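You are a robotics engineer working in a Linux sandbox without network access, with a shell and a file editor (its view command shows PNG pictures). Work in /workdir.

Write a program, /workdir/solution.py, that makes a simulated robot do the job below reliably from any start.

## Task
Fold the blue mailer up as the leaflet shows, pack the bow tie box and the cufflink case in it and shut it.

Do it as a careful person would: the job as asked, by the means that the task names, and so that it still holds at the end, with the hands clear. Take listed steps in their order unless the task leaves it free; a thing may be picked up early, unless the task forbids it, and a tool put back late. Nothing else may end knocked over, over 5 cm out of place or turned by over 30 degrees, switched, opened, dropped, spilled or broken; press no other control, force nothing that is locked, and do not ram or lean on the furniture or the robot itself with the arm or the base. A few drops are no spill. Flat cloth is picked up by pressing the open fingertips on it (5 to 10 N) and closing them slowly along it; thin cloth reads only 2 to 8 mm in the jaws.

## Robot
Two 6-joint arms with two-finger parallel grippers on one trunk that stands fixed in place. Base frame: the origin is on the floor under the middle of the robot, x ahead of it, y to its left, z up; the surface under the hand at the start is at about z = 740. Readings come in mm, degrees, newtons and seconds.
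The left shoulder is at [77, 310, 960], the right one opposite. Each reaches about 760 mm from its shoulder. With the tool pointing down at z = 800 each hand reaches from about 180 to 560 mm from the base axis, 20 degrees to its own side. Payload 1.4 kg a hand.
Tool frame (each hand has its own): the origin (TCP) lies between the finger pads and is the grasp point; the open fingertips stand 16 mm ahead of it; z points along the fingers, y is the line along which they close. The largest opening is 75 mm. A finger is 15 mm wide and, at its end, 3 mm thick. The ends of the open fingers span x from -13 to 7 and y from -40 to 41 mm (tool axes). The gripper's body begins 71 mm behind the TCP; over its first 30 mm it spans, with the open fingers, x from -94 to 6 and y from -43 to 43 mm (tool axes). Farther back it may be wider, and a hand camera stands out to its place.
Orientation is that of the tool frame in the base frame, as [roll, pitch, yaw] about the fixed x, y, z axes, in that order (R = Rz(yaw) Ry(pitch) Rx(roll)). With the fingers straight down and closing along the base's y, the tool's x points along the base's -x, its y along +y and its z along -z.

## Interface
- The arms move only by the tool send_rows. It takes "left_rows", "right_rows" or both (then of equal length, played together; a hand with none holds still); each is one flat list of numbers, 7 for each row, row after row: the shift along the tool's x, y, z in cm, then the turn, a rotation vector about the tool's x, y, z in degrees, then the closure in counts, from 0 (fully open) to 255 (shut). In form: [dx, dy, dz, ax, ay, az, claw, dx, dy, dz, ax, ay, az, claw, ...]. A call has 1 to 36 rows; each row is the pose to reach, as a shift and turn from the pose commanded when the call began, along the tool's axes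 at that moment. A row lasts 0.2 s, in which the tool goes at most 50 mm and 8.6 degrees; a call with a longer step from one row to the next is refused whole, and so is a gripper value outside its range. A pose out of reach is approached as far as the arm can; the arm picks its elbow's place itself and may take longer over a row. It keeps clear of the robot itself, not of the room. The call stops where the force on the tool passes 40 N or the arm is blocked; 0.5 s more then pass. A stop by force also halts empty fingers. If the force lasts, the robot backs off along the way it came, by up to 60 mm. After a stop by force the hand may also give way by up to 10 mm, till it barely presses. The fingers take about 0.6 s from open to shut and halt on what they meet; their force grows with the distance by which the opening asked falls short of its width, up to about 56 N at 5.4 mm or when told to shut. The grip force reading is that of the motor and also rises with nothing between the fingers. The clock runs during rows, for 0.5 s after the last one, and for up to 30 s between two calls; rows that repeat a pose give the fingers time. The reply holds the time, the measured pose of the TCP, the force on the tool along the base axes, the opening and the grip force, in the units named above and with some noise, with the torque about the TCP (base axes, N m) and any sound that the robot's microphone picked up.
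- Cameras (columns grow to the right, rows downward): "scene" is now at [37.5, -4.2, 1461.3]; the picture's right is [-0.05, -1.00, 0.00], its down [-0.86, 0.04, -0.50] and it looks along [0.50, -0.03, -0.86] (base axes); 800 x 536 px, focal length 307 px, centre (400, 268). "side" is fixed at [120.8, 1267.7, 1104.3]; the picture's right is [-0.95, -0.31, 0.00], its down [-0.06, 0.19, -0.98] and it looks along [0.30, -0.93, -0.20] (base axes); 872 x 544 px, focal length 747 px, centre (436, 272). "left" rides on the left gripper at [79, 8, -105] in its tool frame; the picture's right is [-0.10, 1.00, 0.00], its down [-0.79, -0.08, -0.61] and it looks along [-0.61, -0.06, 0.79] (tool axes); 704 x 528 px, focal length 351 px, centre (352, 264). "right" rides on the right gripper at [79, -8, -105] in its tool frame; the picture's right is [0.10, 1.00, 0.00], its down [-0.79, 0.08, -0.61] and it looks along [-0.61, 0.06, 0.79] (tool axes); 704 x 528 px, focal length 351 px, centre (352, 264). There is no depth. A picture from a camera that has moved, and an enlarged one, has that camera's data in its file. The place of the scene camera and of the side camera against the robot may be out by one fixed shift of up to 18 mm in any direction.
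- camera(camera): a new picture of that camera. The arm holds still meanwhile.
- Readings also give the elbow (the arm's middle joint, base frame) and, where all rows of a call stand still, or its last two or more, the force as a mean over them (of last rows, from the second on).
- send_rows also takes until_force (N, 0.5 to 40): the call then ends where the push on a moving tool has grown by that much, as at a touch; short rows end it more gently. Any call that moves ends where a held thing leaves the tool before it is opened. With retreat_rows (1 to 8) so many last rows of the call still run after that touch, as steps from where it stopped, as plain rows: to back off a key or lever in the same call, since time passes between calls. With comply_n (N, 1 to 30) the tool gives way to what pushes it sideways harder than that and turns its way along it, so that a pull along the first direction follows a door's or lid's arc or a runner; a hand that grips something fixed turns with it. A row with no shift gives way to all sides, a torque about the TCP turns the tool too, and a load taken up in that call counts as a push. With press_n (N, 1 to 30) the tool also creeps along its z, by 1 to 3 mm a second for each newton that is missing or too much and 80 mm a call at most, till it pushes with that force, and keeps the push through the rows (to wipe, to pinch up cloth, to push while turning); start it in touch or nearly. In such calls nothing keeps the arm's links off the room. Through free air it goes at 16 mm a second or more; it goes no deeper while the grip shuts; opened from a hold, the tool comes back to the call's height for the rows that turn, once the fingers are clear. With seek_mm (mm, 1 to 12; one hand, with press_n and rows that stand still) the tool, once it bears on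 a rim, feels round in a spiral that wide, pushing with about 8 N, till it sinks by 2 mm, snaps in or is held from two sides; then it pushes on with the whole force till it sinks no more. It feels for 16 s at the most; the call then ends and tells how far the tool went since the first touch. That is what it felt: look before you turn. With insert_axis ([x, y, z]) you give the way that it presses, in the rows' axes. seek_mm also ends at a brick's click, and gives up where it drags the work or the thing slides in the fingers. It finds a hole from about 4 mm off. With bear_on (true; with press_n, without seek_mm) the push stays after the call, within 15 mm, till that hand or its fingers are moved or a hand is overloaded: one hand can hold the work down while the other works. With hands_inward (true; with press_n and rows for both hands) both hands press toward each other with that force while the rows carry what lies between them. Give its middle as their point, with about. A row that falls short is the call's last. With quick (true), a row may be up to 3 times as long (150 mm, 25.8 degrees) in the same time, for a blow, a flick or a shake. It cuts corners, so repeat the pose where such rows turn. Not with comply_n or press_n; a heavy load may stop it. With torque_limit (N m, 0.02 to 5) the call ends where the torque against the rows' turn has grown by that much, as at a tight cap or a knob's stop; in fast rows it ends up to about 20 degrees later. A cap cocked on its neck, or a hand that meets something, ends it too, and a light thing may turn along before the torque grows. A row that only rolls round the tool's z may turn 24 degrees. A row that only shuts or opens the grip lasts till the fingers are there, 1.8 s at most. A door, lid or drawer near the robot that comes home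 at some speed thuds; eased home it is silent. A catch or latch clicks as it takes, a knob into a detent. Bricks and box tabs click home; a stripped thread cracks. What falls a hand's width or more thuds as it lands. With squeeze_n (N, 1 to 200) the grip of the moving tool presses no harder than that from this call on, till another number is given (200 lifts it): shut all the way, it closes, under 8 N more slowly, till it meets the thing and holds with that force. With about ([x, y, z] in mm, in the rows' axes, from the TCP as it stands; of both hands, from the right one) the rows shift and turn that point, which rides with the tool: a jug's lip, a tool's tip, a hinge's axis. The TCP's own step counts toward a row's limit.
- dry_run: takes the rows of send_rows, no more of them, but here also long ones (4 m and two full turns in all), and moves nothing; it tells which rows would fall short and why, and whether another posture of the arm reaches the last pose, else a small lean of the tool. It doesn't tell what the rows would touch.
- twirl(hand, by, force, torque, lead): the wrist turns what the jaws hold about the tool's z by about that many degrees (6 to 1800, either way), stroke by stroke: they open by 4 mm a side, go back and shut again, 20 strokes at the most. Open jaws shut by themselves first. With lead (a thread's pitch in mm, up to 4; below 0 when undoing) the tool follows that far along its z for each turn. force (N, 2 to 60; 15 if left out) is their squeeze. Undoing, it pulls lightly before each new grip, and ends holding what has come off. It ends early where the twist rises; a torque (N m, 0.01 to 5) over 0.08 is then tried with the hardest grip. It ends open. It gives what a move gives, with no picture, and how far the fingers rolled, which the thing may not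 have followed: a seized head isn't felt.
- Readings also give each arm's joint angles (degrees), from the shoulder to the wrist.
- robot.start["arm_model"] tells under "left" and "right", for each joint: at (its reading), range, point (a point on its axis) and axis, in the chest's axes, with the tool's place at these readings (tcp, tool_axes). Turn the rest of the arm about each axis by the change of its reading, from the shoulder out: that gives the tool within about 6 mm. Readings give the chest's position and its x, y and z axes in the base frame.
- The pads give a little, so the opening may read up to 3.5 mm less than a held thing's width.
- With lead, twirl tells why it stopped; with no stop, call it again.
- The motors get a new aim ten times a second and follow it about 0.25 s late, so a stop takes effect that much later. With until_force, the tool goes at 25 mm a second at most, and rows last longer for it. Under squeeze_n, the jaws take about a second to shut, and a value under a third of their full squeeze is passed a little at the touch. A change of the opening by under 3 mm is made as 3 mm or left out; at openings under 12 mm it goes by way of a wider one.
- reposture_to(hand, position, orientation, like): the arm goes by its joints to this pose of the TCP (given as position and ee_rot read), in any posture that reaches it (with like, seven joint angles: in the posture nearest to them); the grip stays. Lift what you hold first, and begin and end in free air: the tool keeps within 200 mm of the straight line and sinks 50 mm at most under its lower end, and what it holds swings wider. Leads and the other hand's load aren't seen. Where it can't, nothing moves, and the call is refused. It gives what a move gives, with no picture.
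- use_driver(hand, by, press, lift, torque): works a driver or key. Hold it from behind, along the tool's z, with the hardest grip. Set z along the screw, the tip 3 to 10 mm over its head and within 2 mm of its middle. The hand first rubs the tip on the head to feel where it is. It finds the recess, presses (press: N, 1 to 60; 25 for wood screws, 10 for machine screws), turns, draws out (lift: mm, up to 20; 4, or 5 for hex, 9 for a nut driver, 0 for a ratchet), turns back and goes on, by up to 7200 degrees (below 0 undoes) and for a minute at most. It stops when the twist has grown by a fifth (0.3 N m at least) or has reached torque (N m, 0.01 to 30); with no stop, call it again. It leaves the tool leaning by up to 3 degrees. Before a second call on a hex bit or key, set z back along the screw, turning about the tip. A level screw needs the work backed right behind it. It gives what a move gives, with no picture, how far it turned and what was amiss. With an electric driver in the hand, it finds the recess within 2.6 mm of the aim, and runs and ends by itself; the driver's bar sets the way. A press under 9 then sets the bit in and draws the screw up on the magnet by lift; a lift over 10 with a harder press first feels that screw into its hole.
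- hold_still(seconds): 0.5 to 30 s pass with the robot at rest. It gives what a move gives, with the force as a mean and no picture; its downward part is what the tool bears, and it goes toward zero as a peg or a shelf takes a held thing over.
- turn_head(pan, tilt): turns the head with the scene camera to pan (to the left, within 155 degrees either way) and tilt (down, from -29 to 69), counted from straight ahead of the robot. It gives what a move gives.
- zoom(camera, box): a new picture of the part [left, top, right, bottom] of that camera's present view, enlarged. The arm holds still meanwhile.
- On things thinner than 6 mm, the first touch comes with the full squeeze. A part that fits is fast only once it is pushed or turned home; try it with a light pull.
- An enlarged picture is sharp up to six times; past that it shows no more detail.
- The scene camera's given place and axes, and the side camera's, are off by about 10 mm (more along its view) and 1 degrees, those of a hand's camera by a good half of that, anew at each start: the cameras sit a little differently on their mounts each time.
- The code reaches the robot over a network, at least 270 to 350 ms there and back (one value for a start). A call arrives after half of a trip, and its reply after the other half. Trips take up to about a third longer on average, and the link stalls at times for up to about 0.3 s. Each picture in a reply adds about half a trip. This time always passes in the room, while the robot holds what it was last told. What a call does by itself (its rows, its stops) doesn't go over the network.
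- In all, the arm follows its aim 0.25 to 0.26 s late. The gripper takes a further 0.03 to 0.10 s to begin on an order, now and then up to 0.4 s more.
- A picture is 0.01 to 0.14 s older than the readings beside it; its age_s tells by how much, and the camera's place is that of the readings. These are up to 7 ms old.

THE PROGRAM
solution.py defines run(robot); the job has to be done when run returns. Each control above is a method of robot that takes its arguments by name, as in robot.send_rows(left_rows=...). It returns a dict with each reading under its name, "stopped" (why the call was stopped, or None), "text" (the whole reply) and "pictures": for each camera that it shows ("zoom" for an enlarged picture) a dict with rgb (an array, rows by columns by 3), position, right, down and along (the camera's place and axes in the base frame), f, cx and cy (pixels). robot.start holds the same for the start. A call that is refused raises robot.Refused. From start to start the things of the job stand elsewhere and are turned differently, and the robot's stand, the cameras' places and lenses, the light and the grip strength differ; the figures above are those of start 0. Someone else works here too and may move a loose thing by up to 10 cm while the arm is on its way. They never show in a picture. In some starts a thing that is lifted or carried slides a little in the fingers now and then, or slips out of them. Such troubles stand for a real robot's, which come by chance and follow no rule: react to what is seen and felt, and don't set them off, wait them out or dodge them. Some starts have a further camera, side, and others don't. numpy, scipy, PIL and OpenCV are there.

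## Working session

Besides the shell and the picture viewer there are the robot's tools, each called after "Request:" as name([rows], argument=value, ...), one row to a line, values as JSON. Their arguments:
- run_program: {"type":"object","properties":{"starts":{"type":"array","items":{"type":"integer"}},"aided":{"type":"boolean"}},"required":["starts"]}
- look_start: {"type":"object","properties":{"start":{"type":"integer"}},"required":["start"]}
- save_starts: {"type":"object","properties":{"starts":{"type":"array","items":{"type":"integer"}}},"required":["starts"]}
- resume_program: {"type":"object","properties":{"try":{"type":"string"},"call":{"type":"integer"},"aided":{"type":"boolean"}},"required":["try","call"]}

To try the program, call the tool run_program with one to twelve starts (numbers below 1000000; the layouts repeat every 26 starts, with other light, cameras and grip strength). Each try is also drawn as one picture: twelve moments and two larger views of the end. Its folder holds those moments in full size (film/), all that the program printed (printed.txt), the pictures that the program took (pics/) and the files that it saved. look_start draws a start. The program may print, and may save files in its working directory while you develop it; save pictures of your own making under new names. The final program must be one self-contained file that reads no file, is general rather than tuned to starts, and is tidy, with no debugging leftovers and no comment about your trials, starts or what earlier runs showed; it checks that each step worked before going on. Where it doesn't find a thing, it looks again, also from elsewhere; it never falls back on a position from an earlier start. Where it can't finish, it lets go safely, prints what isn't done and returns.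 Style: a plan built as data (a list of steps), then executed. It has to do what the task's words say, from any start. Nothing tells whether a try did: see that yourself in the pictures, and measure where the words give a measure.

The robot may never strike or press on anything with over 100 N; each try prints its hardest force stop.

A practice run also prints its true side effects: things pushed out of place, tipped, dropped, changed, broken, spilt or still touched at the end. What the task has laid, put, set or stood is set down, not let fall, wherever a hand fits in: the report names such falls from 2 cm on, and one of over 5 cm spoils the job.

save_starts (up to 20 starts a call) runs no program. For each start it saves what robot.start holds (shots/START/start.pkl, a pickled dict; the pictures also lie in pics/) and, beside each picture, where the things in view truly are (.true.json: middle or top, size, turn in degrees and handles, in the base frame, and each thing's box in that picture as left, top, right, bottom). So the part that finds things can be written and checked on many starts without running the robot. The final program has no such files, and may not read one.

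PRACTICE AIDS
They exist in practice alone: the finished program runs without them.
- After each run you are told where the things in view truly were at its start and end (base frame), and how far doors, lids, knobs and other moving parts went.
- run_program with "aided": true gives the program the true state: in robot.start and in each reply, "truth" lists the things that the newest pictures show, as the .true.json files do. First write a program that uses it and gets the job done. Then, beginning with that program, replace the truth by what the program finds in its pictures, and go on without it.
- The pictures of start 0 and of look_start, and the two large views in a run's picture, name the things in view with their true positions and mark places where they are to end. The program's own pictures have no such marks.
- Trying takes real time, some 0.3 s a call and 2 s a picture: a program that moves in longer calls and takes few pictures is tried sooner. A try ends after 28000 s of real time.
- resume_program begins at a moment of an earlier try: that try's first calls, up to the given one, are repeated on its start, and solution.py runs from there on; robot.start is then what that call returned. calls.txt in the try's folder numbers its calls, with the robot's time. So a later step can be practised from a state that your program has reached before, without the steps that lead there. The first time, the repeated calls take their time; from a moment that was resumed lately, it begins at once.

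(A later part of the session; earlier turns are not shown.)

```bash
cd /workdir && ls && wc -l src/*.py dev/*.py && cat dev/x.py
```

```text
dev
pics
runs
shots
solution.py
src
start0
view
  202 src/1_geom.py
  370 src/2_vision.py
  220 src/3_motion.py
  342 src/4_job.py
   87 dev/dbg.py
   22 dev/e1.py
   29 dev/e2.py
   50 dev/fake.py
   16 dev/hid.py
   20 dev/hid2.py
  131 dev/lib0.py
    9 dev/mk.py
   17 dev/montage.py
   56 dev/rect.py
    4 dev/v.py
   20 dev/x.py
 1595 total
def run(robot):
    j=begin(robot,Workbench); log=j.rig.robot.log
    def away(): j.rig.play(hover({s:[j.aside(s)] for s in SIDES}))
    j.mailer=j.mailer.but({'back':75})
    for side in (RIGHT,LEFT):
        grip=j.wall_grip(-side*X,-50*side*X,30)
        j.rig.play(*j.take_wall(-side,grip,15))
        for wall in ('front','back'):
            play(j,wall,[j.fold_ear(side,wall,l) for l in (0,8,16)])
        j.rig.play(*j.leave_wall(-side,grip))
        away(); see(j,'ears',r=230)
    checkpoint(j,'ears')
    side=LEFT
    grip=j.wall_grip(-side*X,-50*side*X,30)
    play(j,'take',[j.take_wall(-side,grip,15)])
    at=('side',(side*90,0,50),110)
    play(j,'right',[j.right_back_wall(side,l) for l in (0,6,12)],{1:at})
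    play(j,'roll',[j.roll_side(side,grip,l) for l in (25,20,15)],{5:at,6:at})
    j.rig.play(*j.leave_wall(-side,grip))
    away(); see(j,'roll',r=230); checkpoint(j,'left')
```

```bash
cd /workdir && cat src/4_job.py
```

```text
# ---------------------------------------------------------------- the job

UPRIGHT = tool_axes(-Z, -X)
CREEP_ROWS = 60  # a crease held for 12 s keeps about 0.6 of its fold
HUB = vec(0, 50, 0)
DRAG_SPOTS = [(vec(*a, CARD), vec(*b, CARD)) for a, b in (
    ((-140, 0), (140, 0)), ((0, -90), (0, 190)), ((-118, -90), (118, 90)), ((118, -90), (-118, 90)))]


def outward(side):
    """The base direction toward an arm's own side."""
    return -side * Y


def leaning(side, sideways, ahead=0.0, camera=-X):
    """Tool axes pointing down, the hand leaning to its own side and back toward the robot."""
    return tool_axes(-Z - outward(side) * np.tan(np.radians(sideways))
                     + X * np.tan(np.radians(ahead)), camera)


def slanted(out, tilt, camera, lean=0.0):
    """Tool axes pointing down, the hand tilted toward `out` and leaning toward its camera."""
    return tool_axes((-out * sin(tilt) - Z * cos(tilt)) * cos(lean) - camera * sin(lean), camera)


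class Workbench:
    """What the robot knows of the table, and the ways of looking and moving about."""

    def __init__(self, robot):
        self.rig = Rig(robot)
        self.arms = self.rig.arms
        self.mailer, self.items, self.edge = None, {}, None

    def note(self, *words):
        self.rig.robot.log(*words)

    def at(self, point, hand, finger=None, **how):
        """A goal given in the mailer's frame, for the fingertip on the side `finger` if named."""
        axes = self.mailer.axes
        if finger is not None:
            how['lever'] = hand[:, 1] * np.sign(hand[:, 1] @ finger) * how['opening'] / 2
            point = point - how['lever']
        for key in ('force', 'lever'):
            how[key] = axes @ how.get(key, np.zeros(3))
        return goal(self.mailer.world(point), axes @ hand, **how)

    def spot(self, panel, radius, angles, shift=0.0):
        """A point `radius` from a panel's crease, were the creases at these angles, and the way
        in which folding moves it. Both are in the mailer's frame."""
        axes, origin = self.mailer.but(angles).frames()[panel]
        point = origin + axes @ (PANELS[panel].hinge + radius * PANELS[panel].outward + shift)
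        return self.mailer.local(point), axes[:, 2] @ self.mailer.axes

    def push(self, panel, radius, angles, hand, force=0.0, shift=0.0, step=15, **how):
        """The goal at which a fingertip holds a panel, from its outer face, at these angles."""
        point, way = self.spot(panel, radius, angles, shift)
        return self.at(point - CARD * way, hand, force=force * way, step=step, **how)

    def aside(self, side, **how):
        """Where a hand waits, out of the scene camera's view of the work."""
        how.setdefault('opening', self.arms[side].opening)
        return goal(vec(290, 0, TABLE + 170) + 400 * outward(side), UPRIGHT, step=45, swing=True,
                    **how)

    def survey(self):
        for side in SIDES:
            self.rig.pin_down(side, self.aside(side).but(vec(-30, 0, 20) + 80 * outward(side)))
        self.rig.robot.turn_head(pan=0, tilt=62)
        view = self.rig.scene()
        self.edge = find_table_edge(view)
        self.mailer = search_blank(view)
        view = self.rig.closeup(self.mailer.world((0, 70, 0)), 330)
        self.mailer, _ = fit_rigid(view, self.mailer, BLANK, blue_ends, (25, 15, 10))
        seen = sight_blank(view, self.mailer, view.camera, self.mailer.origin, (12, 8, 5, 3, 3))
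        if len(seen.points) < 0.55 * len(BLANK.points):
            raise Setback('the flat mailer cannot be made out')
        self.rig.overview.camera = seen.camera

    def see_blank(self):
        """Finds the flat blank anew; returns how far it lies from where it was thought to."""
        before = self.mailer
        for _ in range(2):
            view = self.rig.closeup(self.mailer.world((0, 70, 0)), 330)
            self.mailer, share = fit_rigid(view, self.mailer, BLANK, blue_ends, (25, 12, 6, 4))
            if share > 0.55:
                return np.linalg.norm(self.mailer.world(BLANK.points)
                                      - before.world(BLANK.points), axis=1).max()
            self.mailer = search_blank(self.rig.scene())
        raise Setback('the flat mailer cannot be made out')

    def calibrate(self, side):
        """Learns the arm's errors from hand camera pictures of the flat blank."""
        middle = self.mailer.world((0, 40, 0))
        middle = vec(np.clip(middle[0], 380, 450), np.clip(middle[1], -80, 80), TABLE)
        away = outward(side)
        poses = [(vec(-30, 0, 130) + 150 * away, leaning(side, 10, 0)),
                 (vec(-90, 0, 70) + 40 * away, leaning(side, 5, 28)),
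                 (vec(-20, 0, 60) - 10 * away, leaning(side, 30, 12)),
                 (vec(-80, 0, 100) + 70 * away, leaning(side, 0, -10, -X - 0.6 * away)),
                 (vec(20, 0, 60) + 130 * away, leaning(side, 25, 5, away)),
                 (vec(-40, 0, 70) + 200 * away, leaning(side, 40, 0, away - X))]
        snapshots = []
        self.see_blank()
        for offset, axes in poses:
            pose = goal(middle + offset, axes, OPEN, step=45, swing=True)
            if self.arms[side].reaches(pose):
                self.rig.play(hover({side: [pose]}, rest=1))
                snapshots.append(self.rig.snapshot(side))
        self.rig.play(hover({side: [self.aside(side)]}))
        if self.see_blank() > 2:
            raise Setback('the mailer was moved while it served as a target')
        self.arms[side].model = calibrate_arm(side, snapshots, self.mailer)

    def drag_stroke(self, spots, end, spin):
        """Both fingertips' paths for sliding the blank's hub to `end` while turning it."""
        def pose(share):
            body = self.mailer.but({'yaw': self.mailer['yaw'] + spin * share})
            hub = self.mailer.world(HUB) * (1 - share) + end * share
            return body.but(zip('xy', hub - body.axes @ HUB))

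        paths = {}
        for side, spot in zip(SIDES, sorted(spots, key=lambda p: -pose(0.5).world(p)[1])):
            tips = [pose(k / 8).world(spot) for k in range(10)]
            on = [goal(a, leaning(side, 22, 15), force=5 * unit(b - a) - 6 * Z, step=15)
                  for a, b in zip(tips, tips[1:])]
            first, last = (g.but(force=np.zeros(3), step=30) for g in (on[0], on[-1]))
            paths[side] = [first.but(50 * Z, step=45, swing=True), first.but(10 * Z),
                           first.but(step=8), first.but(force=-6 * Z), *on, on[-1],
                           last.but(force=-4 * Z), last.but(5 * Z, step=8), last.but(50 * Z)]
        feasible = all(self.arms[side].reaches(*path)
                       and min(g.tip[0] for g in path) > max(self.edge + 25, 250)
                       for side, path in paths.items())
        apart = min(a.tip[1] - b.tip[1] for a, b in zip(paths[LEFT], paths[RIGHT]))
        return (apart if feasible else 0), paths, pose(1)

    def drag_blank(self, x, y, yaw):
        """Slides the flat blank to a place under two fingertips, stroke by stroke."""
        end = Mailer({'x': x, 'y': y, 'yaw': yaw}).world(HUB)
        for _ in range(7):
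            spin = wrap(yaw - self.mailer['yaw'])
            if np.linalg.norm(end - self.mailer.world(HUB)) < 20 and abs(spin) < 7:
                return
            for limit in (75, 55, 35, 15, 0):
                stroke = np.clip(1.1 * spin, -limit, limit)
                apart, paths, result = max((self.drag_stroke(spots, end, stroke)
                                            for spots in DRAG_SPOTS), key=lambda s: s[0])
                if apart > 150:
                    break
            else:
                raise Setback('the blank cannot be reached with both hands')
            self.rig.play(hover({side: path + [self.aside(side, opening=0)]
                                 for side, path in paths.items()}))
            self.mailer = result
            self.see_blank()
        raise Setback('the blank does not follow the fingers')

    def peel(self, side, panel, length, camera, shift, lean, span=OPEN, squeeze=14, top=44):
        """Bends up a flap that lies flat.

        One fingertip pins the card behind the crease, the other one bears on the flap's edge,
        and the hand rolls over the first.
        """
        hinge, out = PANELS[panel].hinge + shift + 5 * sin(lean) * Z, PANELS[panel].outward
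        pin = hinge + (length - span) * out + CARD / 2 * Z

        def fingers(angle=0.0, gap=0.0, lift=0.0, bearing=1.0, opening=span, step=8, **how):
            edge = hinge + out * (length * cos(angle) + CARD / 2 * sin(angle)) \
                + Z * (length * sin(angle) - CARD / 2 * cos(angle))
            line = edge - pin - lift * Z
            along = unit(out * line[2] - Z * (line @ out)) * cos(lean) - camera * sin(lean)
            return self.at(edge - line / 2 + gap * out, tool_axes(along, camera),
                           opening=opening, lever=line / 2 * bearing, step=step, **how)

        beside, load = fingers(gap=8, lift=6), -27 * Z - squeeze / 2.5 * out
        rolled = [fingers(angle, bearing=-1.1, opening=0, force=load, step=12)
                  for angle in np.linspace(5, top, 8)]
        let_go = rolled[-1].but(opening=OPEN)
        clear = fingers(top / 2, step=30).but(45 * Z)
        return [
            hover({side: [beside.but(70 * Z, step=45, swing=True), beside.but(12 * Z, step=30)]}),
            move({side: [beside, beside.but(force=-3 * Z),
                         fingers(gap=-1, lift=6, force=-3 * Z - 1.5 * out, step=5),
                         fingers(bearing=-0.5, force=-27 * Z)]}),
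            move({side: [fingers(bearing=-0.7, opening=0, force=load)] * 4 + rolled},
                 squeeze_n=squeeze, may_slip=True),
            move({side: [let_go, let_go, let_go.but(force=np.zeros(3)), clear]}, squeeze_n=200)]

    def raise_back_wall(self, side, near, lean):
        """Lifts the lid by its tuck flap, then presses the back wall far over and waits."""
        hand = slanted(Y, 50, near, lean)
        holder = self.at(vec(0, -24, CARD), slanted(-Y, 55, near, 7), step=8)

        def wall(radius, angle, force=0.0, step=15):
            return self.push('back', radius, {'back': angle}, hand, force, step=step)

        under = self.at(vec(0, 289, 4), hand, step=10)
        outside = self.at(vec(0, 321, 6), hand, step=20)
        return [
            hover({-side: [holder.but(90 * Z, step=45, swing=True), holder.but(12 * Z, step=30)],
                   side: [outside.but(55 * Z, step=45, swing=True), outside]}),
            move({-side: [holder, holder.but(force=-22 * Z)]}),
            move({side: [under] + [wall(np.interp(angle, (0, 30), (228, 215)), angle, 1.2, 25)
                                   for angle in range(5, 106, 10)]
                  + [wall(170, 92, 1.5, 20), wall(52, 87, 4, 20)]}),
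            move({side: [wall(52, angle, 6 + (angle - 95) / 10, 12)
                         for angle in (95, 110, 125, 135, 145, 155)]}, rest=CREEP_ROWS),
            move({side: [wall(52, angle) for angle in (140, 120, 100, 70)] + [wall(130, 50, step=30)]}),
            move({-side: [holder, holder.but(20 * Z), holder.back(70, step=30).but(40 * Z)]})]

    def raise_front_wall(self, side, near, lean):
        """Swings the front wall up by its faces, then presses it far over and waits.

        The other hand stands behind the back wall, so that the mailer cannot slide off.
        """
        def held(angle, tilt, radius=42, step=12, **how):
            point, _ = self.spot('front', radius, {'front': angle})
            return self.at(point, slanted(-Y, tilt, near, lean), step=step, **how)

        def pressed(angle, force):
            return self.push('front', 50, {'front': angle}, slanted(-Y, -12, near, lean), force,
                             opening=22, finger=-Y, step=12)

        stop = self.at(vec(0, 65, 12), slanted(Y, 45, near, lean), step=10)
        back = self.mailer.axes @ Y
        under, taken = held(20, 50, 45, opening=36), held(38, 50, force=-3 * Z, step=8)
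        free = held(85, 5, 50, opening=36)
        return [
            hover({side: [under.but(-35 * back + 50 * Z, step=45, swing=True),
                          under.but(-35 * back + 3 * Z, step=30)],
                   -side: [stop.but(70 * back + 50 * Z, step=45, swing=True),
                           stop.but(20 * back, step=30)]}),
            move({-side: [stop]}),
            move({side: [under, held(30, 50, opening=20, step=8), taken, taken, taken]}),
            move({side: [held(angle, 90 - angle, force=-8 * Z) for angle in range(45, 106, 10)]}),
            move({side: [pressed(105, 4), pressed(105, 5)]
                  + [pressed(angle, 6 + (angle - 95) / 10) for angle in (115, 125, 135, 145, 152)]},
                 rest=CREEP_ROWS),
            move({side: [pressed(125, 2), pressed(100, 0), free, free.back(60, step=30)],
                  -side: [stop, stop, stop, stop.but(50 * back + 50 * Z, step=30)]})]

    def wall_grip(self, camera, shift, lean):
        """The goal at which a hand has the upright front wall between its shut fingers."""
        point, _ = self.spot('front', 34, {'front': 87}, shift)
        return self.at(point, slanted(-Y, 3, camera, lean), step=12)

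    def take_wall(self, side, grip, press):
        around = grip.but(opening=40)
        return [hover({side: [around.back(40, step=45, swing=True).but(45 * Z),
                              around.back(15, step=30).but(30 * Z)]}),
                move({side: [around, grip.but(opening=14), grip, grip, grip.but(force=-press * Z)]})]

    def leave_wall(self, side, grip):
        around = grip.but(opening=40)
        return [move({side: [grip, around, around, around.back(40, step=30).but(45 * Z)]})]

    def carry_box(self, side, camera, end):
        """Slides the mailer toward a place by its front wall, as far as one grip allows."""
        grip = self.wall_grip(camera, 0 * X, 12)
        point, hand = self.mailer.local(grip.tip), self.mailer.axes.T @ grip.axes
        change = vec(end['x'] - self.mailer['x'], end['y'] - self.mailer['y'],
                     wrap(end['yaw'] - self.mailer['yaw']))
        path, reached = [], self.mailer
        for share in np.linspace(0, 1, 13):
            body = self.mailer.but({key: self.mailer[key] + share * step
                                    for key, step in zip(PLACE, change)})
            on = goal(body.world(point), body.axes @ hand, force=-2 * Z, step=20)
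            if not self.arms[side].reaches(on, on.back(40).but(45 * Z)):
                break
            path, reached = path + [on], body
        if not path:
            return 0, [], reached
        return (len(path), self.take_wall(side, grip, 2) + [move({side: path}, may_slip=True)]
                + self.leave_wall(side, path[-1].but(force=np.zeros(3))), reached)

    def fold_ear(self, side, wall, lean, top=132):
        """Pushes an ear round into the box with a fingertip, low down, and waits."""
        panel, out = (wall + ' ear', side), PANELS[wall].outward
        hand = turn(-20 * side * Z) @ slanted(side * X, 57, -Y, lean)

        def pressed(angle, force=0.0, radius=42):
            return self.push(panel, radius, {panel: angle, wall: 86}, hand, force, 78 * out)

        start, away = pressed(self.mailer[panel] - 25, radius=45), self.mailer.axes @ (side * X)
        return [
            hover({side: [start.but(70 * away + 70 * Z, step=45, swing=True),
                          start.but(40 * away + 5 * Z, step=30)]}),
            move({side: [start] + [pressed(angle, 1 + angle / 90)
                                   for angle in np.linspace(self.mailer[panel], top, 10)]}, rest=CREEP_ROWS // 2),
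            move({side: [pressed(100), pressed(70), pressed(60, radius=75).but(30 * away + 50 * Z)]})]

    def right_back_wall(self, side, lean):
        """Pushes the back wall, which sinks when jolted, upright by its corner."""
        hand = turn(-12 * side * Z) @ slanted(side * X, 65, -Y, lean)

        def pressed(angle, force=0.0):
            return self.push('back', 46, {'back': angle}, hand, force, 88 * side * X, step=8)

        start, away = pressed(self.mailer['back'] - 15), self.mailer.axes @ (side * X)
        return [hover({side: [start.but(90 * away + 40 * Z, step=45, swing=True),
                              start.but(35 * away, step=30)]}),
                move({side: [start.but(step=15), pressed(80, 1), pressed(90, 3)]}, rest=3),
                move({side: [pressed(85), pressed(75), pressed(72).but(90 * away + 20 * Z, step=30)]})]

    def roll_side(self, side, grip, lean):
        """Rolls a side wall up over the ears and pinches it till its tabs are home.

        The other hand, which holds the front wall, tips the box for a finger to get under.
        """
        out, inner = side * X, ('inner', side)
        pivot, tip = self.mailer.world(-98 * out), turn(self.mailer.axes @ (-5 * side * Y))
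        tipped = goal(pivot + tip @ (grip.tip - pivot), tip @ grip.axes, step=8)

        def pressed(outer, top, fold, radius, tilt, opening, force, step=15):
            angles = {('outer', side): outer, ('top', side): top, inner: fold}
            return self.push(inner, radius, angles, slanted(out, tilt, -Y, lean), force, -12 * Y,
                             step, opening=opening, finger=-out)

        def sweep(*stages):
            stages = np.array(stages, float)
            shares = np.arange(1, 3 * len(stages) - 2) / 3
            return [pressed(*(np.interp(share, range(len(stages)), column) for column in stages.T))
                    for share in shares]

        under = self.at(vec(214 * side, -12, 7), slanted(out, 50, -Y, lean), step=12)
        away = self.mailer.axes @ out
        pinch = self.at(vec(95 * side, -12, 24), slanted(out, 0, -Y, lean), step=10)
        return [
            hover({side: [under.but(45 * away + 60 * Z, step=45, swing=True),
                          under.but(45 * away + 2 * Z, step=30)]}),
            move({-side: [grip, tipped]}, may_slip=True),
            move({side: [under]}),
            move({-side: [grip, grip.but(force=-15 * Z)]}),
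            move({side: sweep((6, 0, 2, 40, 50, 0, 0), (22, 6, 8, 40, 50, 0, 1),
                              (45, 15, 16, 40, 42, 24, 1.2), (70, 25, 26, 41, 30, 48, 1.5),
                              (88, 35, 36, 44, 15, 68, 2), (90, 45, 46, 46, 3, 72, 2.5))}),
            move({side: sweep((90, 45, 46, 46, 3, 72, 2.5), (90, 58, 55, 46, 0, 68, 3.5),
                              (90, 72, 65, 48, 0, 50, 3.5))}, rest=2),
            move({side: [pinch.but(-11 * away + 8 * Z, opening=32),
                         pinch.but(-5 * away + 2 * Z, opening=20), pinch, pinch]}, rest=3),
            move({side: [pinch.but(opening=40)] * 2 + [pinch.back(75, opening=40, step=30)]})]
```

```bash
cd /workdir && cat src/1_geom.py src/3_motion.py
```

```text
"""Fold the blue mailer, pack the bow tie box and the cufflink case in it and shut it.

Lengths are in mm, angles in degrees, forces in newtons. The mailer's own frame has its origin
on the table under the middle of the floor panel, u along the floor and v toward the lid.
"""
from collections import namedtuple

import cv2
import numpy as np
from scipy.ndimage import map_coordinates
from scipy.spatial.transform import Rotation

TABLE = 740.0
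CARD = 3.0
LEFT, RIGHT = -1, 1
SIDES = (LEFT, RIGHT)


class Setback(Exception):
    """A step did not have its effect."""


# ---------------------------------------------------------------- geometry

def vec(*values):
    return np.array(values, float)


X, Y, Z = np.eye(3)


def sin(angle):
    return np.sin(np.radians(angle))


def cos(angle):
    return np.cos(np.radians(angle))


def wrap(angle, period=360):
    return (angle + period / 2) % period - period / 2


def unit(v):
    return v / (np.linalg.norm(v, axis=-1, keepdims=True) + 1e-12)


def turn(rotvec):
    """The matrix of a rotation vector."""
    return cv2.Rodrigues(np.radians(rotvec))[0]


def rotvec(matrix):
    return Rotation.from_matrix(matrix).as_rotvec(degrees=True)


def tool_axes(along, camera_side):
    """Tool axes with the fingers along one direction and the hand camera toward another."""
    z = unit(vec(*along))
    x = unit(vec(*camera_side) - z * np.dot(camera_side, z))
    return np.column_stack([x, np.cross(z, x), z])


def solve(residuals, x, mean, sigma, scale, rounds=3):
    """Gauss-Newton with a Cauchy loss on the residuals and a normal prior on x."""
    x = np.array(x, float)
    for _ in range(rounds):
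        r = residuals(x)
        slopes = np.column_stack([(residuals(x + d) - r) / 0.02 for d in 0.02 * np.eye(len(x))])
        weighted = slopes.T / (scale ** 2 + r ** 2)
        prior = 1 / np.square(sigma)
        x -= np.linalg.solve(weighted @ slopes + np.diag(prior), weighted @ r + prior * (x - mean))
    return x


# ---------------------------------------------------------------- the arm's kinematics

JOINT_MIN = vec(-148, -88, 2, -88, 2, -113)
JOINT_MAX = vec(173, 118, 175, 85, 178, 113)
LINKS = [vec(20, 0, 0), vec(0, 0, 264), vec(-60, 0, 245), vec(0, 0, 74), vec(0, 0, 0),
         vec(44, 0, 182.3)]
TCP_TO_TIP = vec(0, 0, 16)


def shoulder(side):
    return vec(60, -300 * side, 960)


def forward(side, joints):
    """The fingertip's place, the tool's axes, and each joint's place and axis."""
    place, axes, hinges = shoulder(side), np.eye(3), []
    for axis, angle, link in zip((side * Z, Y, Y, Y, side * X, side * Z),
                                 joints - vec(0, 0, 0, 0, 90, 0), LINKS):
        hinges.append((place, axes @ axis))
        axes = axes @ turn(axis * angle)
        place = place + axes @ link
    return place, axes, hinges


def inverse(side, tip, axes):
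    """The joint angles for a fingertip pose, or None if the arm cannot take it."""
    wrist = tip - axes @ LINKS[5] - shoulder(side)
    swing = np.degrees(np.arctan2(wrist[1], wrist[0]))
    local = turn(-swing * Z) @ axes
    lean = -np.degrees(np.arcsin(local[1, 2]))
    pitch = np.degrees(np.arctan2(local[0, 2], local[2, 2])) % 360
    rest = turn(-lean * X) @ turn(-pitch * Y) @ local
    roll = np.degrees(np.arctan2(rest[1, 0], rest[0, 0]))
    out = np.hypot(*wrist[:2]) - LINKS[0][0] - LINKS[3][2] * sin(pitch)
    up = wrist[2] - LINKS[3][2] * cos(pitch)
    upper, fore = LINKS[1][2], np.linalg.norm(LINKS[2])
    bend = (out ** 2 + up ** 2 - upper ** 2 - fore ** 2) / (2 * upper * fore)
    if abs(bend) > 0.985:
        return None
    lift = np.degrees(np.arctan2(out, up)
                      - np.arctan2(fore * np.sqrt(1 - bend ** 2), upper + fore * bend))
    elbow = np.degrees(np.arccos(bend) + np.arctan2(-LINKS[2][0], LINKS[2][2]))
    joints = vec(side * swing, lift, elbow, pitch - lift - elbow, 90 + side * lean, side * roll)
    return joints if np.all((joints > JOINT_MIN) & (joints < JOINT_MAX)) else None


# ---------------------------------------------------------------- the mailer

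Panel = namedtuple('Panel', 'parent hinge outward outline')


def blank_panels():
    """The panels of the flat blank, parents first. Paired ones are named (name, side)."""
    def across(*half):
        return list(half) + [(-u, v) for u, v in reversed(half)]

    def along(*half):
        return list(half) + [(u, -v) for u, v in reversed(half)]

    def panel(parent, hinge, outward, outline):
        outline = np.array(outline, float)
        if cv2.contourArea(outline.astype(np.float32), oriented=True) < 0:
            outline = outline[::-1]
        return Panel(parent, hinge * outward + CARD / 2 * Z, outward, outline)

    panels = {
        'floor': panel(None, 0, Y, across((98.2, -59), (98.2, 59))),
        'front': panel('floor', 59, -Y, across((95, -126), (95, -59))),
        'back': panel('floor', 59, Y, across((95, 59), (95, 126))),
        'lid': panel('back', 126, Y, across((87, 126), (87, 240.6))),
        'tuck': panel('lid', 240.6, Y, across((82, 240.6), (82, 281), (76, 296), (62, 301.5))),
    }
    ear = [(95, 61.5), (144, 61.5), (149, 67), (149, 108), (124.5, 122), (95, 124)]
    wing = [(87, 129), (104, 133.5), (117, 142), (127, 153), (144, 178), (144, 213.5), (87, 234)]
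    for s in SIDES:
        for name, parent, hinge, outline in (
                ('front ear', 'front', 95, [(u, -v) for u, v in ear]),
                ('back ear', 'back', 95, ear),
                ('wing', 'lid', 87, wing),
                ('outer', 'floor', 98.2, along((98.2, 60.5), (165.3, 60.5))),
                ('top', ('outer', s), 165.3, along((165.3, 56), (172, 56))),
                ('inner', ('top', s), 172, along((172, 56), (236, 53)))):
            panels[name, s] = panel(parent, hinge, s * X, [(s * u, v) for u, v in outline])
    return panels


PANELS = blank_panels()
PLACE = ('x', 'y', 'yaw')


class Body:
    """Something that stands on the table; its state holds x, y, yaw and any crease angles."""

    def __init__(self, state):
        self.state = dict(state)

    def __getitem__(self, key):
        return self.state.get(key, 0.0)

    def but(self, changes):
        return type(self)({**self.state, **dict(changes)})

    @property
    def origin(self):
        return vec(self['x'], self['y'], TABLE)

    @property
    def axes(self):
        return turn(self['yaw'] * Z)

    def world(self, point):
        return self.origin + np.asarray(point, float) @ self.axes.T

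    def local(self, point):
        return (point - self.origin) @ self.axes


class Mailer(Body):
    def frames(self):
        """For each panel, the turn and shift that take the flat blank to its place."""
        frames = {'floor': (self.axes, self.origin)}
        for name, panel in PANELS.items():
            if panel.parent:
                axes, origin = frames[panel.parent]
                fold = turn(self[name] * vec(panel.outward[1], -panel.outward[0], 0))
                frames[name] = axes @ fold, origin + axes @ (panel.hinge - fold @ panel.hinge)
        return frames


# ---------------------------------------------------------------- motion

OPEN = 75.0
JOINT_STIFFNESS = np.radians(vec(80, 80, 80, 20, 20, 20)) * 1000  # N mm for each degree
JOINT_FRICTION = vec(0.3, 0.7, 0.55, 0.3, 0.42, 0.48)  # degrees by which a joint trails


class Goal(namedtuple('Goal', 'tip axes opening force lever step swing')):
    """A fingertip pose in the base frame, and the force to exert at `lever` from the tip.

    It is reached at `step` mm a row, in a straight line or, with `swing`, joint by joint.
    """

    def but(self, shift=0, **changes):
        return self._replace(tip=self.tip + shift, **changes)

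    def back(self, distance, **changes):
        return self.but(-distance * self.axes[:, 2], **changes)


def goal(tip, axes, opening=0.0, force=(0, 0, 0), lever=(0, 0, 0), step=30, swing=False):
    return Goal(vec(*tip), axes, opening, vec(*force), vec(*lever), step, swing)


def clears_stand(pose):
    """Whether the hand camera and the wrist keep off the robot's own stand."""
    camera, wrist = pose.tip + pose.axes @ vec(79, 0, -121), pose.tip - pose.axes @ LINKS[5]
    return (camera[0] > 208 or camera[2] > 895) and wrist[0] > 190


Move = namedtuple('Move', 'paths free options')


def move(paths, **options):
    """One call's worth of motion: a list of goals for each hand that takes part."""
    return Move(paths, False, options)


def hover(paths, **options):
    """A move that ends in free air, where the arms' sag can be learnt."""
    return Move(paths, True, options)


class Arm:
    """Turns goals into rows, making up for the soft joints and their friction."""

    def __init__(self, side, reply):
        self.side, self.name = side, 'left' if side == LEFT else 'right'
        self.model = Kinematics(side)
        self.sag, self.slack = np.zeros(6), np.zeros(6)
        self.read(reply)
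        self.opening = OPEN
        self.give_in()

    def read(self, reply):
        self.joints = np.delete(reply[self.name + '_joint angles'], 2).astype(float)
        self.width = reply[self.name + '_grip_width']
        self.push = vec(*reply.get(self.name + '_mean force', reply[self.name + '_force']))

    def give_in(self):
        """Takes the place where the arm stands as the one commanded."""
        self.aim, self.sent = self.joints.copy(), self.joints.copy()
        self.force, self.lever = np.zeros((2, 3))

    @property
    def tip(self):
        return self.model.pose(self.joints)[0]

    def here(self, **changes):
        """The goal that was last aimed at."""
        return goal(*self.model.pose(self.aim), self.opening, self.force, self.lever).but(**changes)

    def reaches(self, *goals):
        return all(clears_stand(g) and self.model.joints(g.tip, g.axes) is not None for g in goals)

    def solve(self, tip, axes):
        joints = self.model.joints(tip, axes)
        if joints is None:
            raise Setback(f'the {self.name} arm cannot reach {np.round(tip)}')
        return joints

    def rows_needed(self, start, end):
        a, b = self.solve(start.tip, start.axes), self.solve(end.tip, end.axes)
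        poses = [self.model.pose(a + (b - a) * k / 6) for k in range(7)] if end.swing \
            else [start[:2], end[:2]]
        way = sum(np.linalg.norm(q[0] - p[0]) for p, q in zip(poses, poses[1:]))
        angle = sum(np.linalg.norm(rotvec(p[1].T @ q[1])) for p, q in zip(poses, poses[1:]))
        return int(np.ceil(max(way / end.step, angle / min(7, end.step / 2), 0.1,
                               np.linalg.norm(end.force - start.force) / 9)))

    def between(self, start, end, share):
        if end.swing:
            a, b = self.solve(start.tip, start.axes), self.solve(end.tip, end.axes)
            joints = a + (b - a) * share
        else:
            joints = self.solve(start.tip + (end.tip - start.tip) * share,
                                start.axes @ turn(share * rotvec(start.axes.T @ end.axes)))
        return (joints, start.force + (end.force - start.force) * share,
                start.lever + (end.lever - start.lever) * share, end.opening)

    def command(self, joints, force, lever, opening):
        """The joint angles to ask for so that the arm gets to these and exerts the force."""
        tip, _, hinges = forward(self.side, joints)
        torque = vec(*(np.cross(axis, tip + lever - place) @ force for place, axis in hinges))
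        self.slack = np.clip(self.slack + (joints - self.aim) / 0.2, -1, 1)
        self.aim, self.force, self.lever, self.opening = joints, force, lever, opening
        return joints + self.sag + self.slack * JOINT_FRICTION + torque / JOINT_STIFFNESS

    def tcp(self, joints):
        tip, axes, _ = forward(self.side, joints)
        return tip - axes @ TCP_TO_TIP, axes

    def stride(self, a, b):
        """The step between two commands, as a share of the longest that a row may take."""
        (p, turned), (q, axes) = self.tcp(a), self.tcp(b)
        return max(np.linalg.norm(q - p) / 48, np.linalg.norm(rotvec(turned.T @ axes)) / 8.2)

    def row(self, joints, opening):
        (origin, frame), (place, axes) = self.tcp(self.sent), self.tcp(joints)
        return [float(value) for value in (*((place - origin) @ frame / 10),
                                           *rotvec(frame.T @ axes),
                                           round(255 * (1 - opening / OPEN)))]


class Rig:
    """The two arms and the cameras."""

    def __init__(self, robot):
        self.robot = robot
        self.arms = {side: Arm(side, robot.start) for side in SIDES}
        self.overview = None

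    def read(self, reply):
        for arm in self.arms.values():
            arm.read(reply)
        return reply

    def move(self, paths, rest=0, may_slip=False, **options):
        """Takes each hand through its list of goals; hands keep time goal by goal."""
        arms = [self.arms[side] for side in paths]
        starts, plan = [arm.here() for arm in arms], []
        for index in range(max(map(len, paths.values()))):
            ends = [path[min(index, len(path) - 1)] for path in paths.values()]
            count = max(arm.rows_needed(a, b) for arm, a, b in zip(arms, starts, ends))
            plan += [[arm.between(a, b, (k + 1) / count) for arm, a, b in zip(arms, starts, ends)]
                     for k in range(count)]
            starts = ends
        rows, last = [], [arm.sent for arm in arms]
        for states in plan + plan[-1:] * rest:
            asked = [arm.command(*state) for arm, state in zip(arms, states)]
            count = 1 + int(max(arm.stride(a, b) for arm, a, b in zip(arms, last, asked)))
            rows += [[(a + (b - a) * (k + 1) / count, arm.opening)
                      for arm, a, b in zip(arms, last, asked)] for k in range(count)]
            last = asked
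        for first in range(0, len(rows), 36):
            batch = rows[first:first + 36]
            reply = self.read(self.robot.send_rows(**options, **{
                arm.name + '_rows': [value for row in batch for value in arm.row(*row[k])]
                for k, arm in enumerate(arms)}))
            for arm, (joints, _) in zip(arms, batch[-1]):
                arm.sent = joints
            stopped = reply['stopped'] or 'out of reach' in reply['text'] and 'out of reach'
            if stopped:
                for arm in arms:
                    arm.give_in()
                if may_slip and 'left the tool' in stopped:
                    break
                raise Setback(f'a move was stopped: {stopped}')
        return reply

    def play(self, *moves):
        for paths, free, options in moves:
            self.move(paths, **options)
            for side in paths if free else ():
                arm = self.arms[side]
                arm.sag += np.clip(0.6 * (arm.aim - arm.joints), -0.3, 0.3)

    def can_play(self, moves):
        return all(self.arms[side].reaches(*path) for m in moves for side, path in m.paths.items())

    def play_first(self, candidates):
        """Plays the first list of moves that the arms can follow."""
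        for moves in candidates:
            if self.can_play(moves):
                return self.play(*moves)
        raise Setback('the work is out of reach')

    def pin_down(self, side, target):
        """Goes to a goal by an absolute order, which makes the commanded pose known exactly."""
        arm = self.arms[side]
        joints = arm.solve(target.tip, target.axes)
        place, axes = arm.tcp(joints)
        angles = Rotation.from_matrix(axes).as_euler('xyz', degrees=True)
        self.read(self.robot.reposture_to(hand=arm.name, position=place.tolist(),
                                          orientation=angles.tolist()))
        arm.aim, arm.sent, arm.force = joints, joints, np.zeros(3)

    def scene(self):
        """The scene camera's whole view."""
        picture = self.robot.camera(camera='scene')['pictures']['scene']
        self.overview = View(picture, self.overview and self.overview.camera)
        return self.overview

    def closeup(self, point, radius):
        """The scene camera's enlarged view round a point."""
        view = self.overview
        half = vec(1.3, 0.87) * radius * view.focal / np.linalg.norm(point - view.camera.place)
        middle = np.clip(view.project(point), half, view.size - half)
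        box = [int(round(value)) for value in (*(middle - half), *(middle + half))]
        return View(self.robot.zoom(camera='scene', box=box)['pictures']['zoom'], view.camera)

    def snapshot(self, side):
        """A hand camera's picture, with the joint readings and the camera's nominal mount."""
        arm = self.arms[side]
        view = View(self.robot.camera(camera=arm.name)['pictures'][arm.name])
        tip, axes, _ = forward(side, arm.joints)
        mount = Camera((view.camera.place - tip) @ axes, axes.T @ view.camera.axes)
        return Snapshot(view, arm.joints, mount)
```

Request:
resume_program(try="036_start4", call=87, aided=true)

```text
start 4: the program ran to its end; ended at 348 s after 46 calls; force stops 0; side effects: none; picture: runs/037_start4/film.png
truly, at the start (base frame, mm): blue mailer middle [447.0, 2.0, 741.0], turned 38.0 degrees; bow tie box middle [533.0, 450.0, 749.0], turned 56.0 degrees; blue mailer inside top [444.0, 5.0, 743.0], turned 38.0 degrees; cufflink case middle [506.0, -296.0, 751.0], turned 116.0 degrees; blue mailer tuck flap middle [282.0, 217.0, 741.0], turned to -0.0 degrees (shut 90.0, open 0.0); blue mailer right lid wing middle [423.0, 216.0, 741.0], turned to 0.0 degrees (shut 90.0, open 0.0); blue mailer left front ear middle [406.0, -144.0, 741.0], turned to -0.0 degrees (shut 90.0, open 0.0); blue mailer left inner wall middle [284.0, -123.0, 741.0], turned to -0.0 degrees (shut 90.0, open 0.0); blue mailer lid middle [335.0, 148.0, 741.0], turned to -0.0 degrees (shut 90.0, open 0.0)
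truly, at the end (base frame, mm): blue mailer middle [427.0, -13.0, 741.0], turned -89.0 degrees; bow tie box middle [533.0, 450.0, 749.0], turned 56.0 degrees; blue mailer inside top [431.0, -13.0, 743.0], turned -89.0 degrees; cufflink case middle [473.0, -305.0, 751.0], turned 156.0 degrees; blue mailer right inner wall middle [430.0, -218.0, 743.0], turned to -0.0 degrees (shut 90.0, open 0.0); blue mailer left wall top middle [425.0, 127.0, 796.0], turned to 54.3 degrees (shut 90.0, open 0.0); blue mailer right wall top middle [429.0, -182.0, 742.0], turned to 0.0 degrees (shut 90.0, open 0.0); blue mailer left inner wall middle [425.0, 100.0, 819.0], turned to 39.6 degrees (shut 90.0, open 0.0); blue mailer left outer wall middle [425.0, 107.0, 767.0], turned to 50.1 degrees (shut 90.0, open 0.0); blue mailer right outer wall middle [429.0, -145.0, 742.0], turned to 0.6 degrees (shut 90.0, open 0.0); blue mailer right front ear middle [392.0, -110.0, 776.0], turned to 86.5 degrees (shut 90.0, open 0.0); blue mailer left front ear middle [389.0, 82.0, 776.0], turned to 87.8 degrees (shut 90.0, open 0.0); blue mailer left lid wing middle [493.0, 100.0, 866.0], turned to 0.3 degrees (shut 90.0, open 0.0); blue mailer right lid wing middle [497.0, -124.0, 866.0], turned to 0.1 degrees (shut 90.0, open 0.0); blue mailer left back ear middle [460.0, 85.0, 775.0], turned to 83.4 degrees (shut 90.0, open 0.0); blue mailer right back ear middle [463.0, -111.0, 775.0], turned to 82.5 degrees (shut 90.0, open 0.0)
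truly, parts that move: blue mailer tuck flap turns from 90 (shut) to 0 (open) degrees: -0 at the start, -0 to 17.8 on the way, 15.3 at the end; blue mailer right lid wing turns from 90 (shut) to 0 (open) degrees: 0 at the start, 0 to 0.1 on the way, 0.1 at the end; blue mailer left front ear turns from 90 (shut) to 0 (open) degrees: -0 at the start, -8.7 to 149.2 on the way, 87.8 at the end; blue mailer left inner wall turns from 90 (shut) to 0 (open) degrees: -0 at the start, -0 to 76.6 on the way, 39.6 at the end; blue mailer lid turns from 90 (shut) to 0 (open) degrees: -0 at the start, -3.3 to 1.2 on the way, -0.8 at the end; blue mailer front wall turns from 90 (shut) to 0 (open) degrees: 19.3 at the start, 13.6 to 140.5 on the way, 83.9 at the end; blue mailer left outer wall turns from 90 (shut) to 0 (open) degrees: -0 at the start, -0 to 90.4 on the way, 50.1 at the end; blue mailer left wall top turns from 90 (shut) to 0 (open) degrees: 0 at the start, 0 to 98.5 on the way, 54.3 at the end
```

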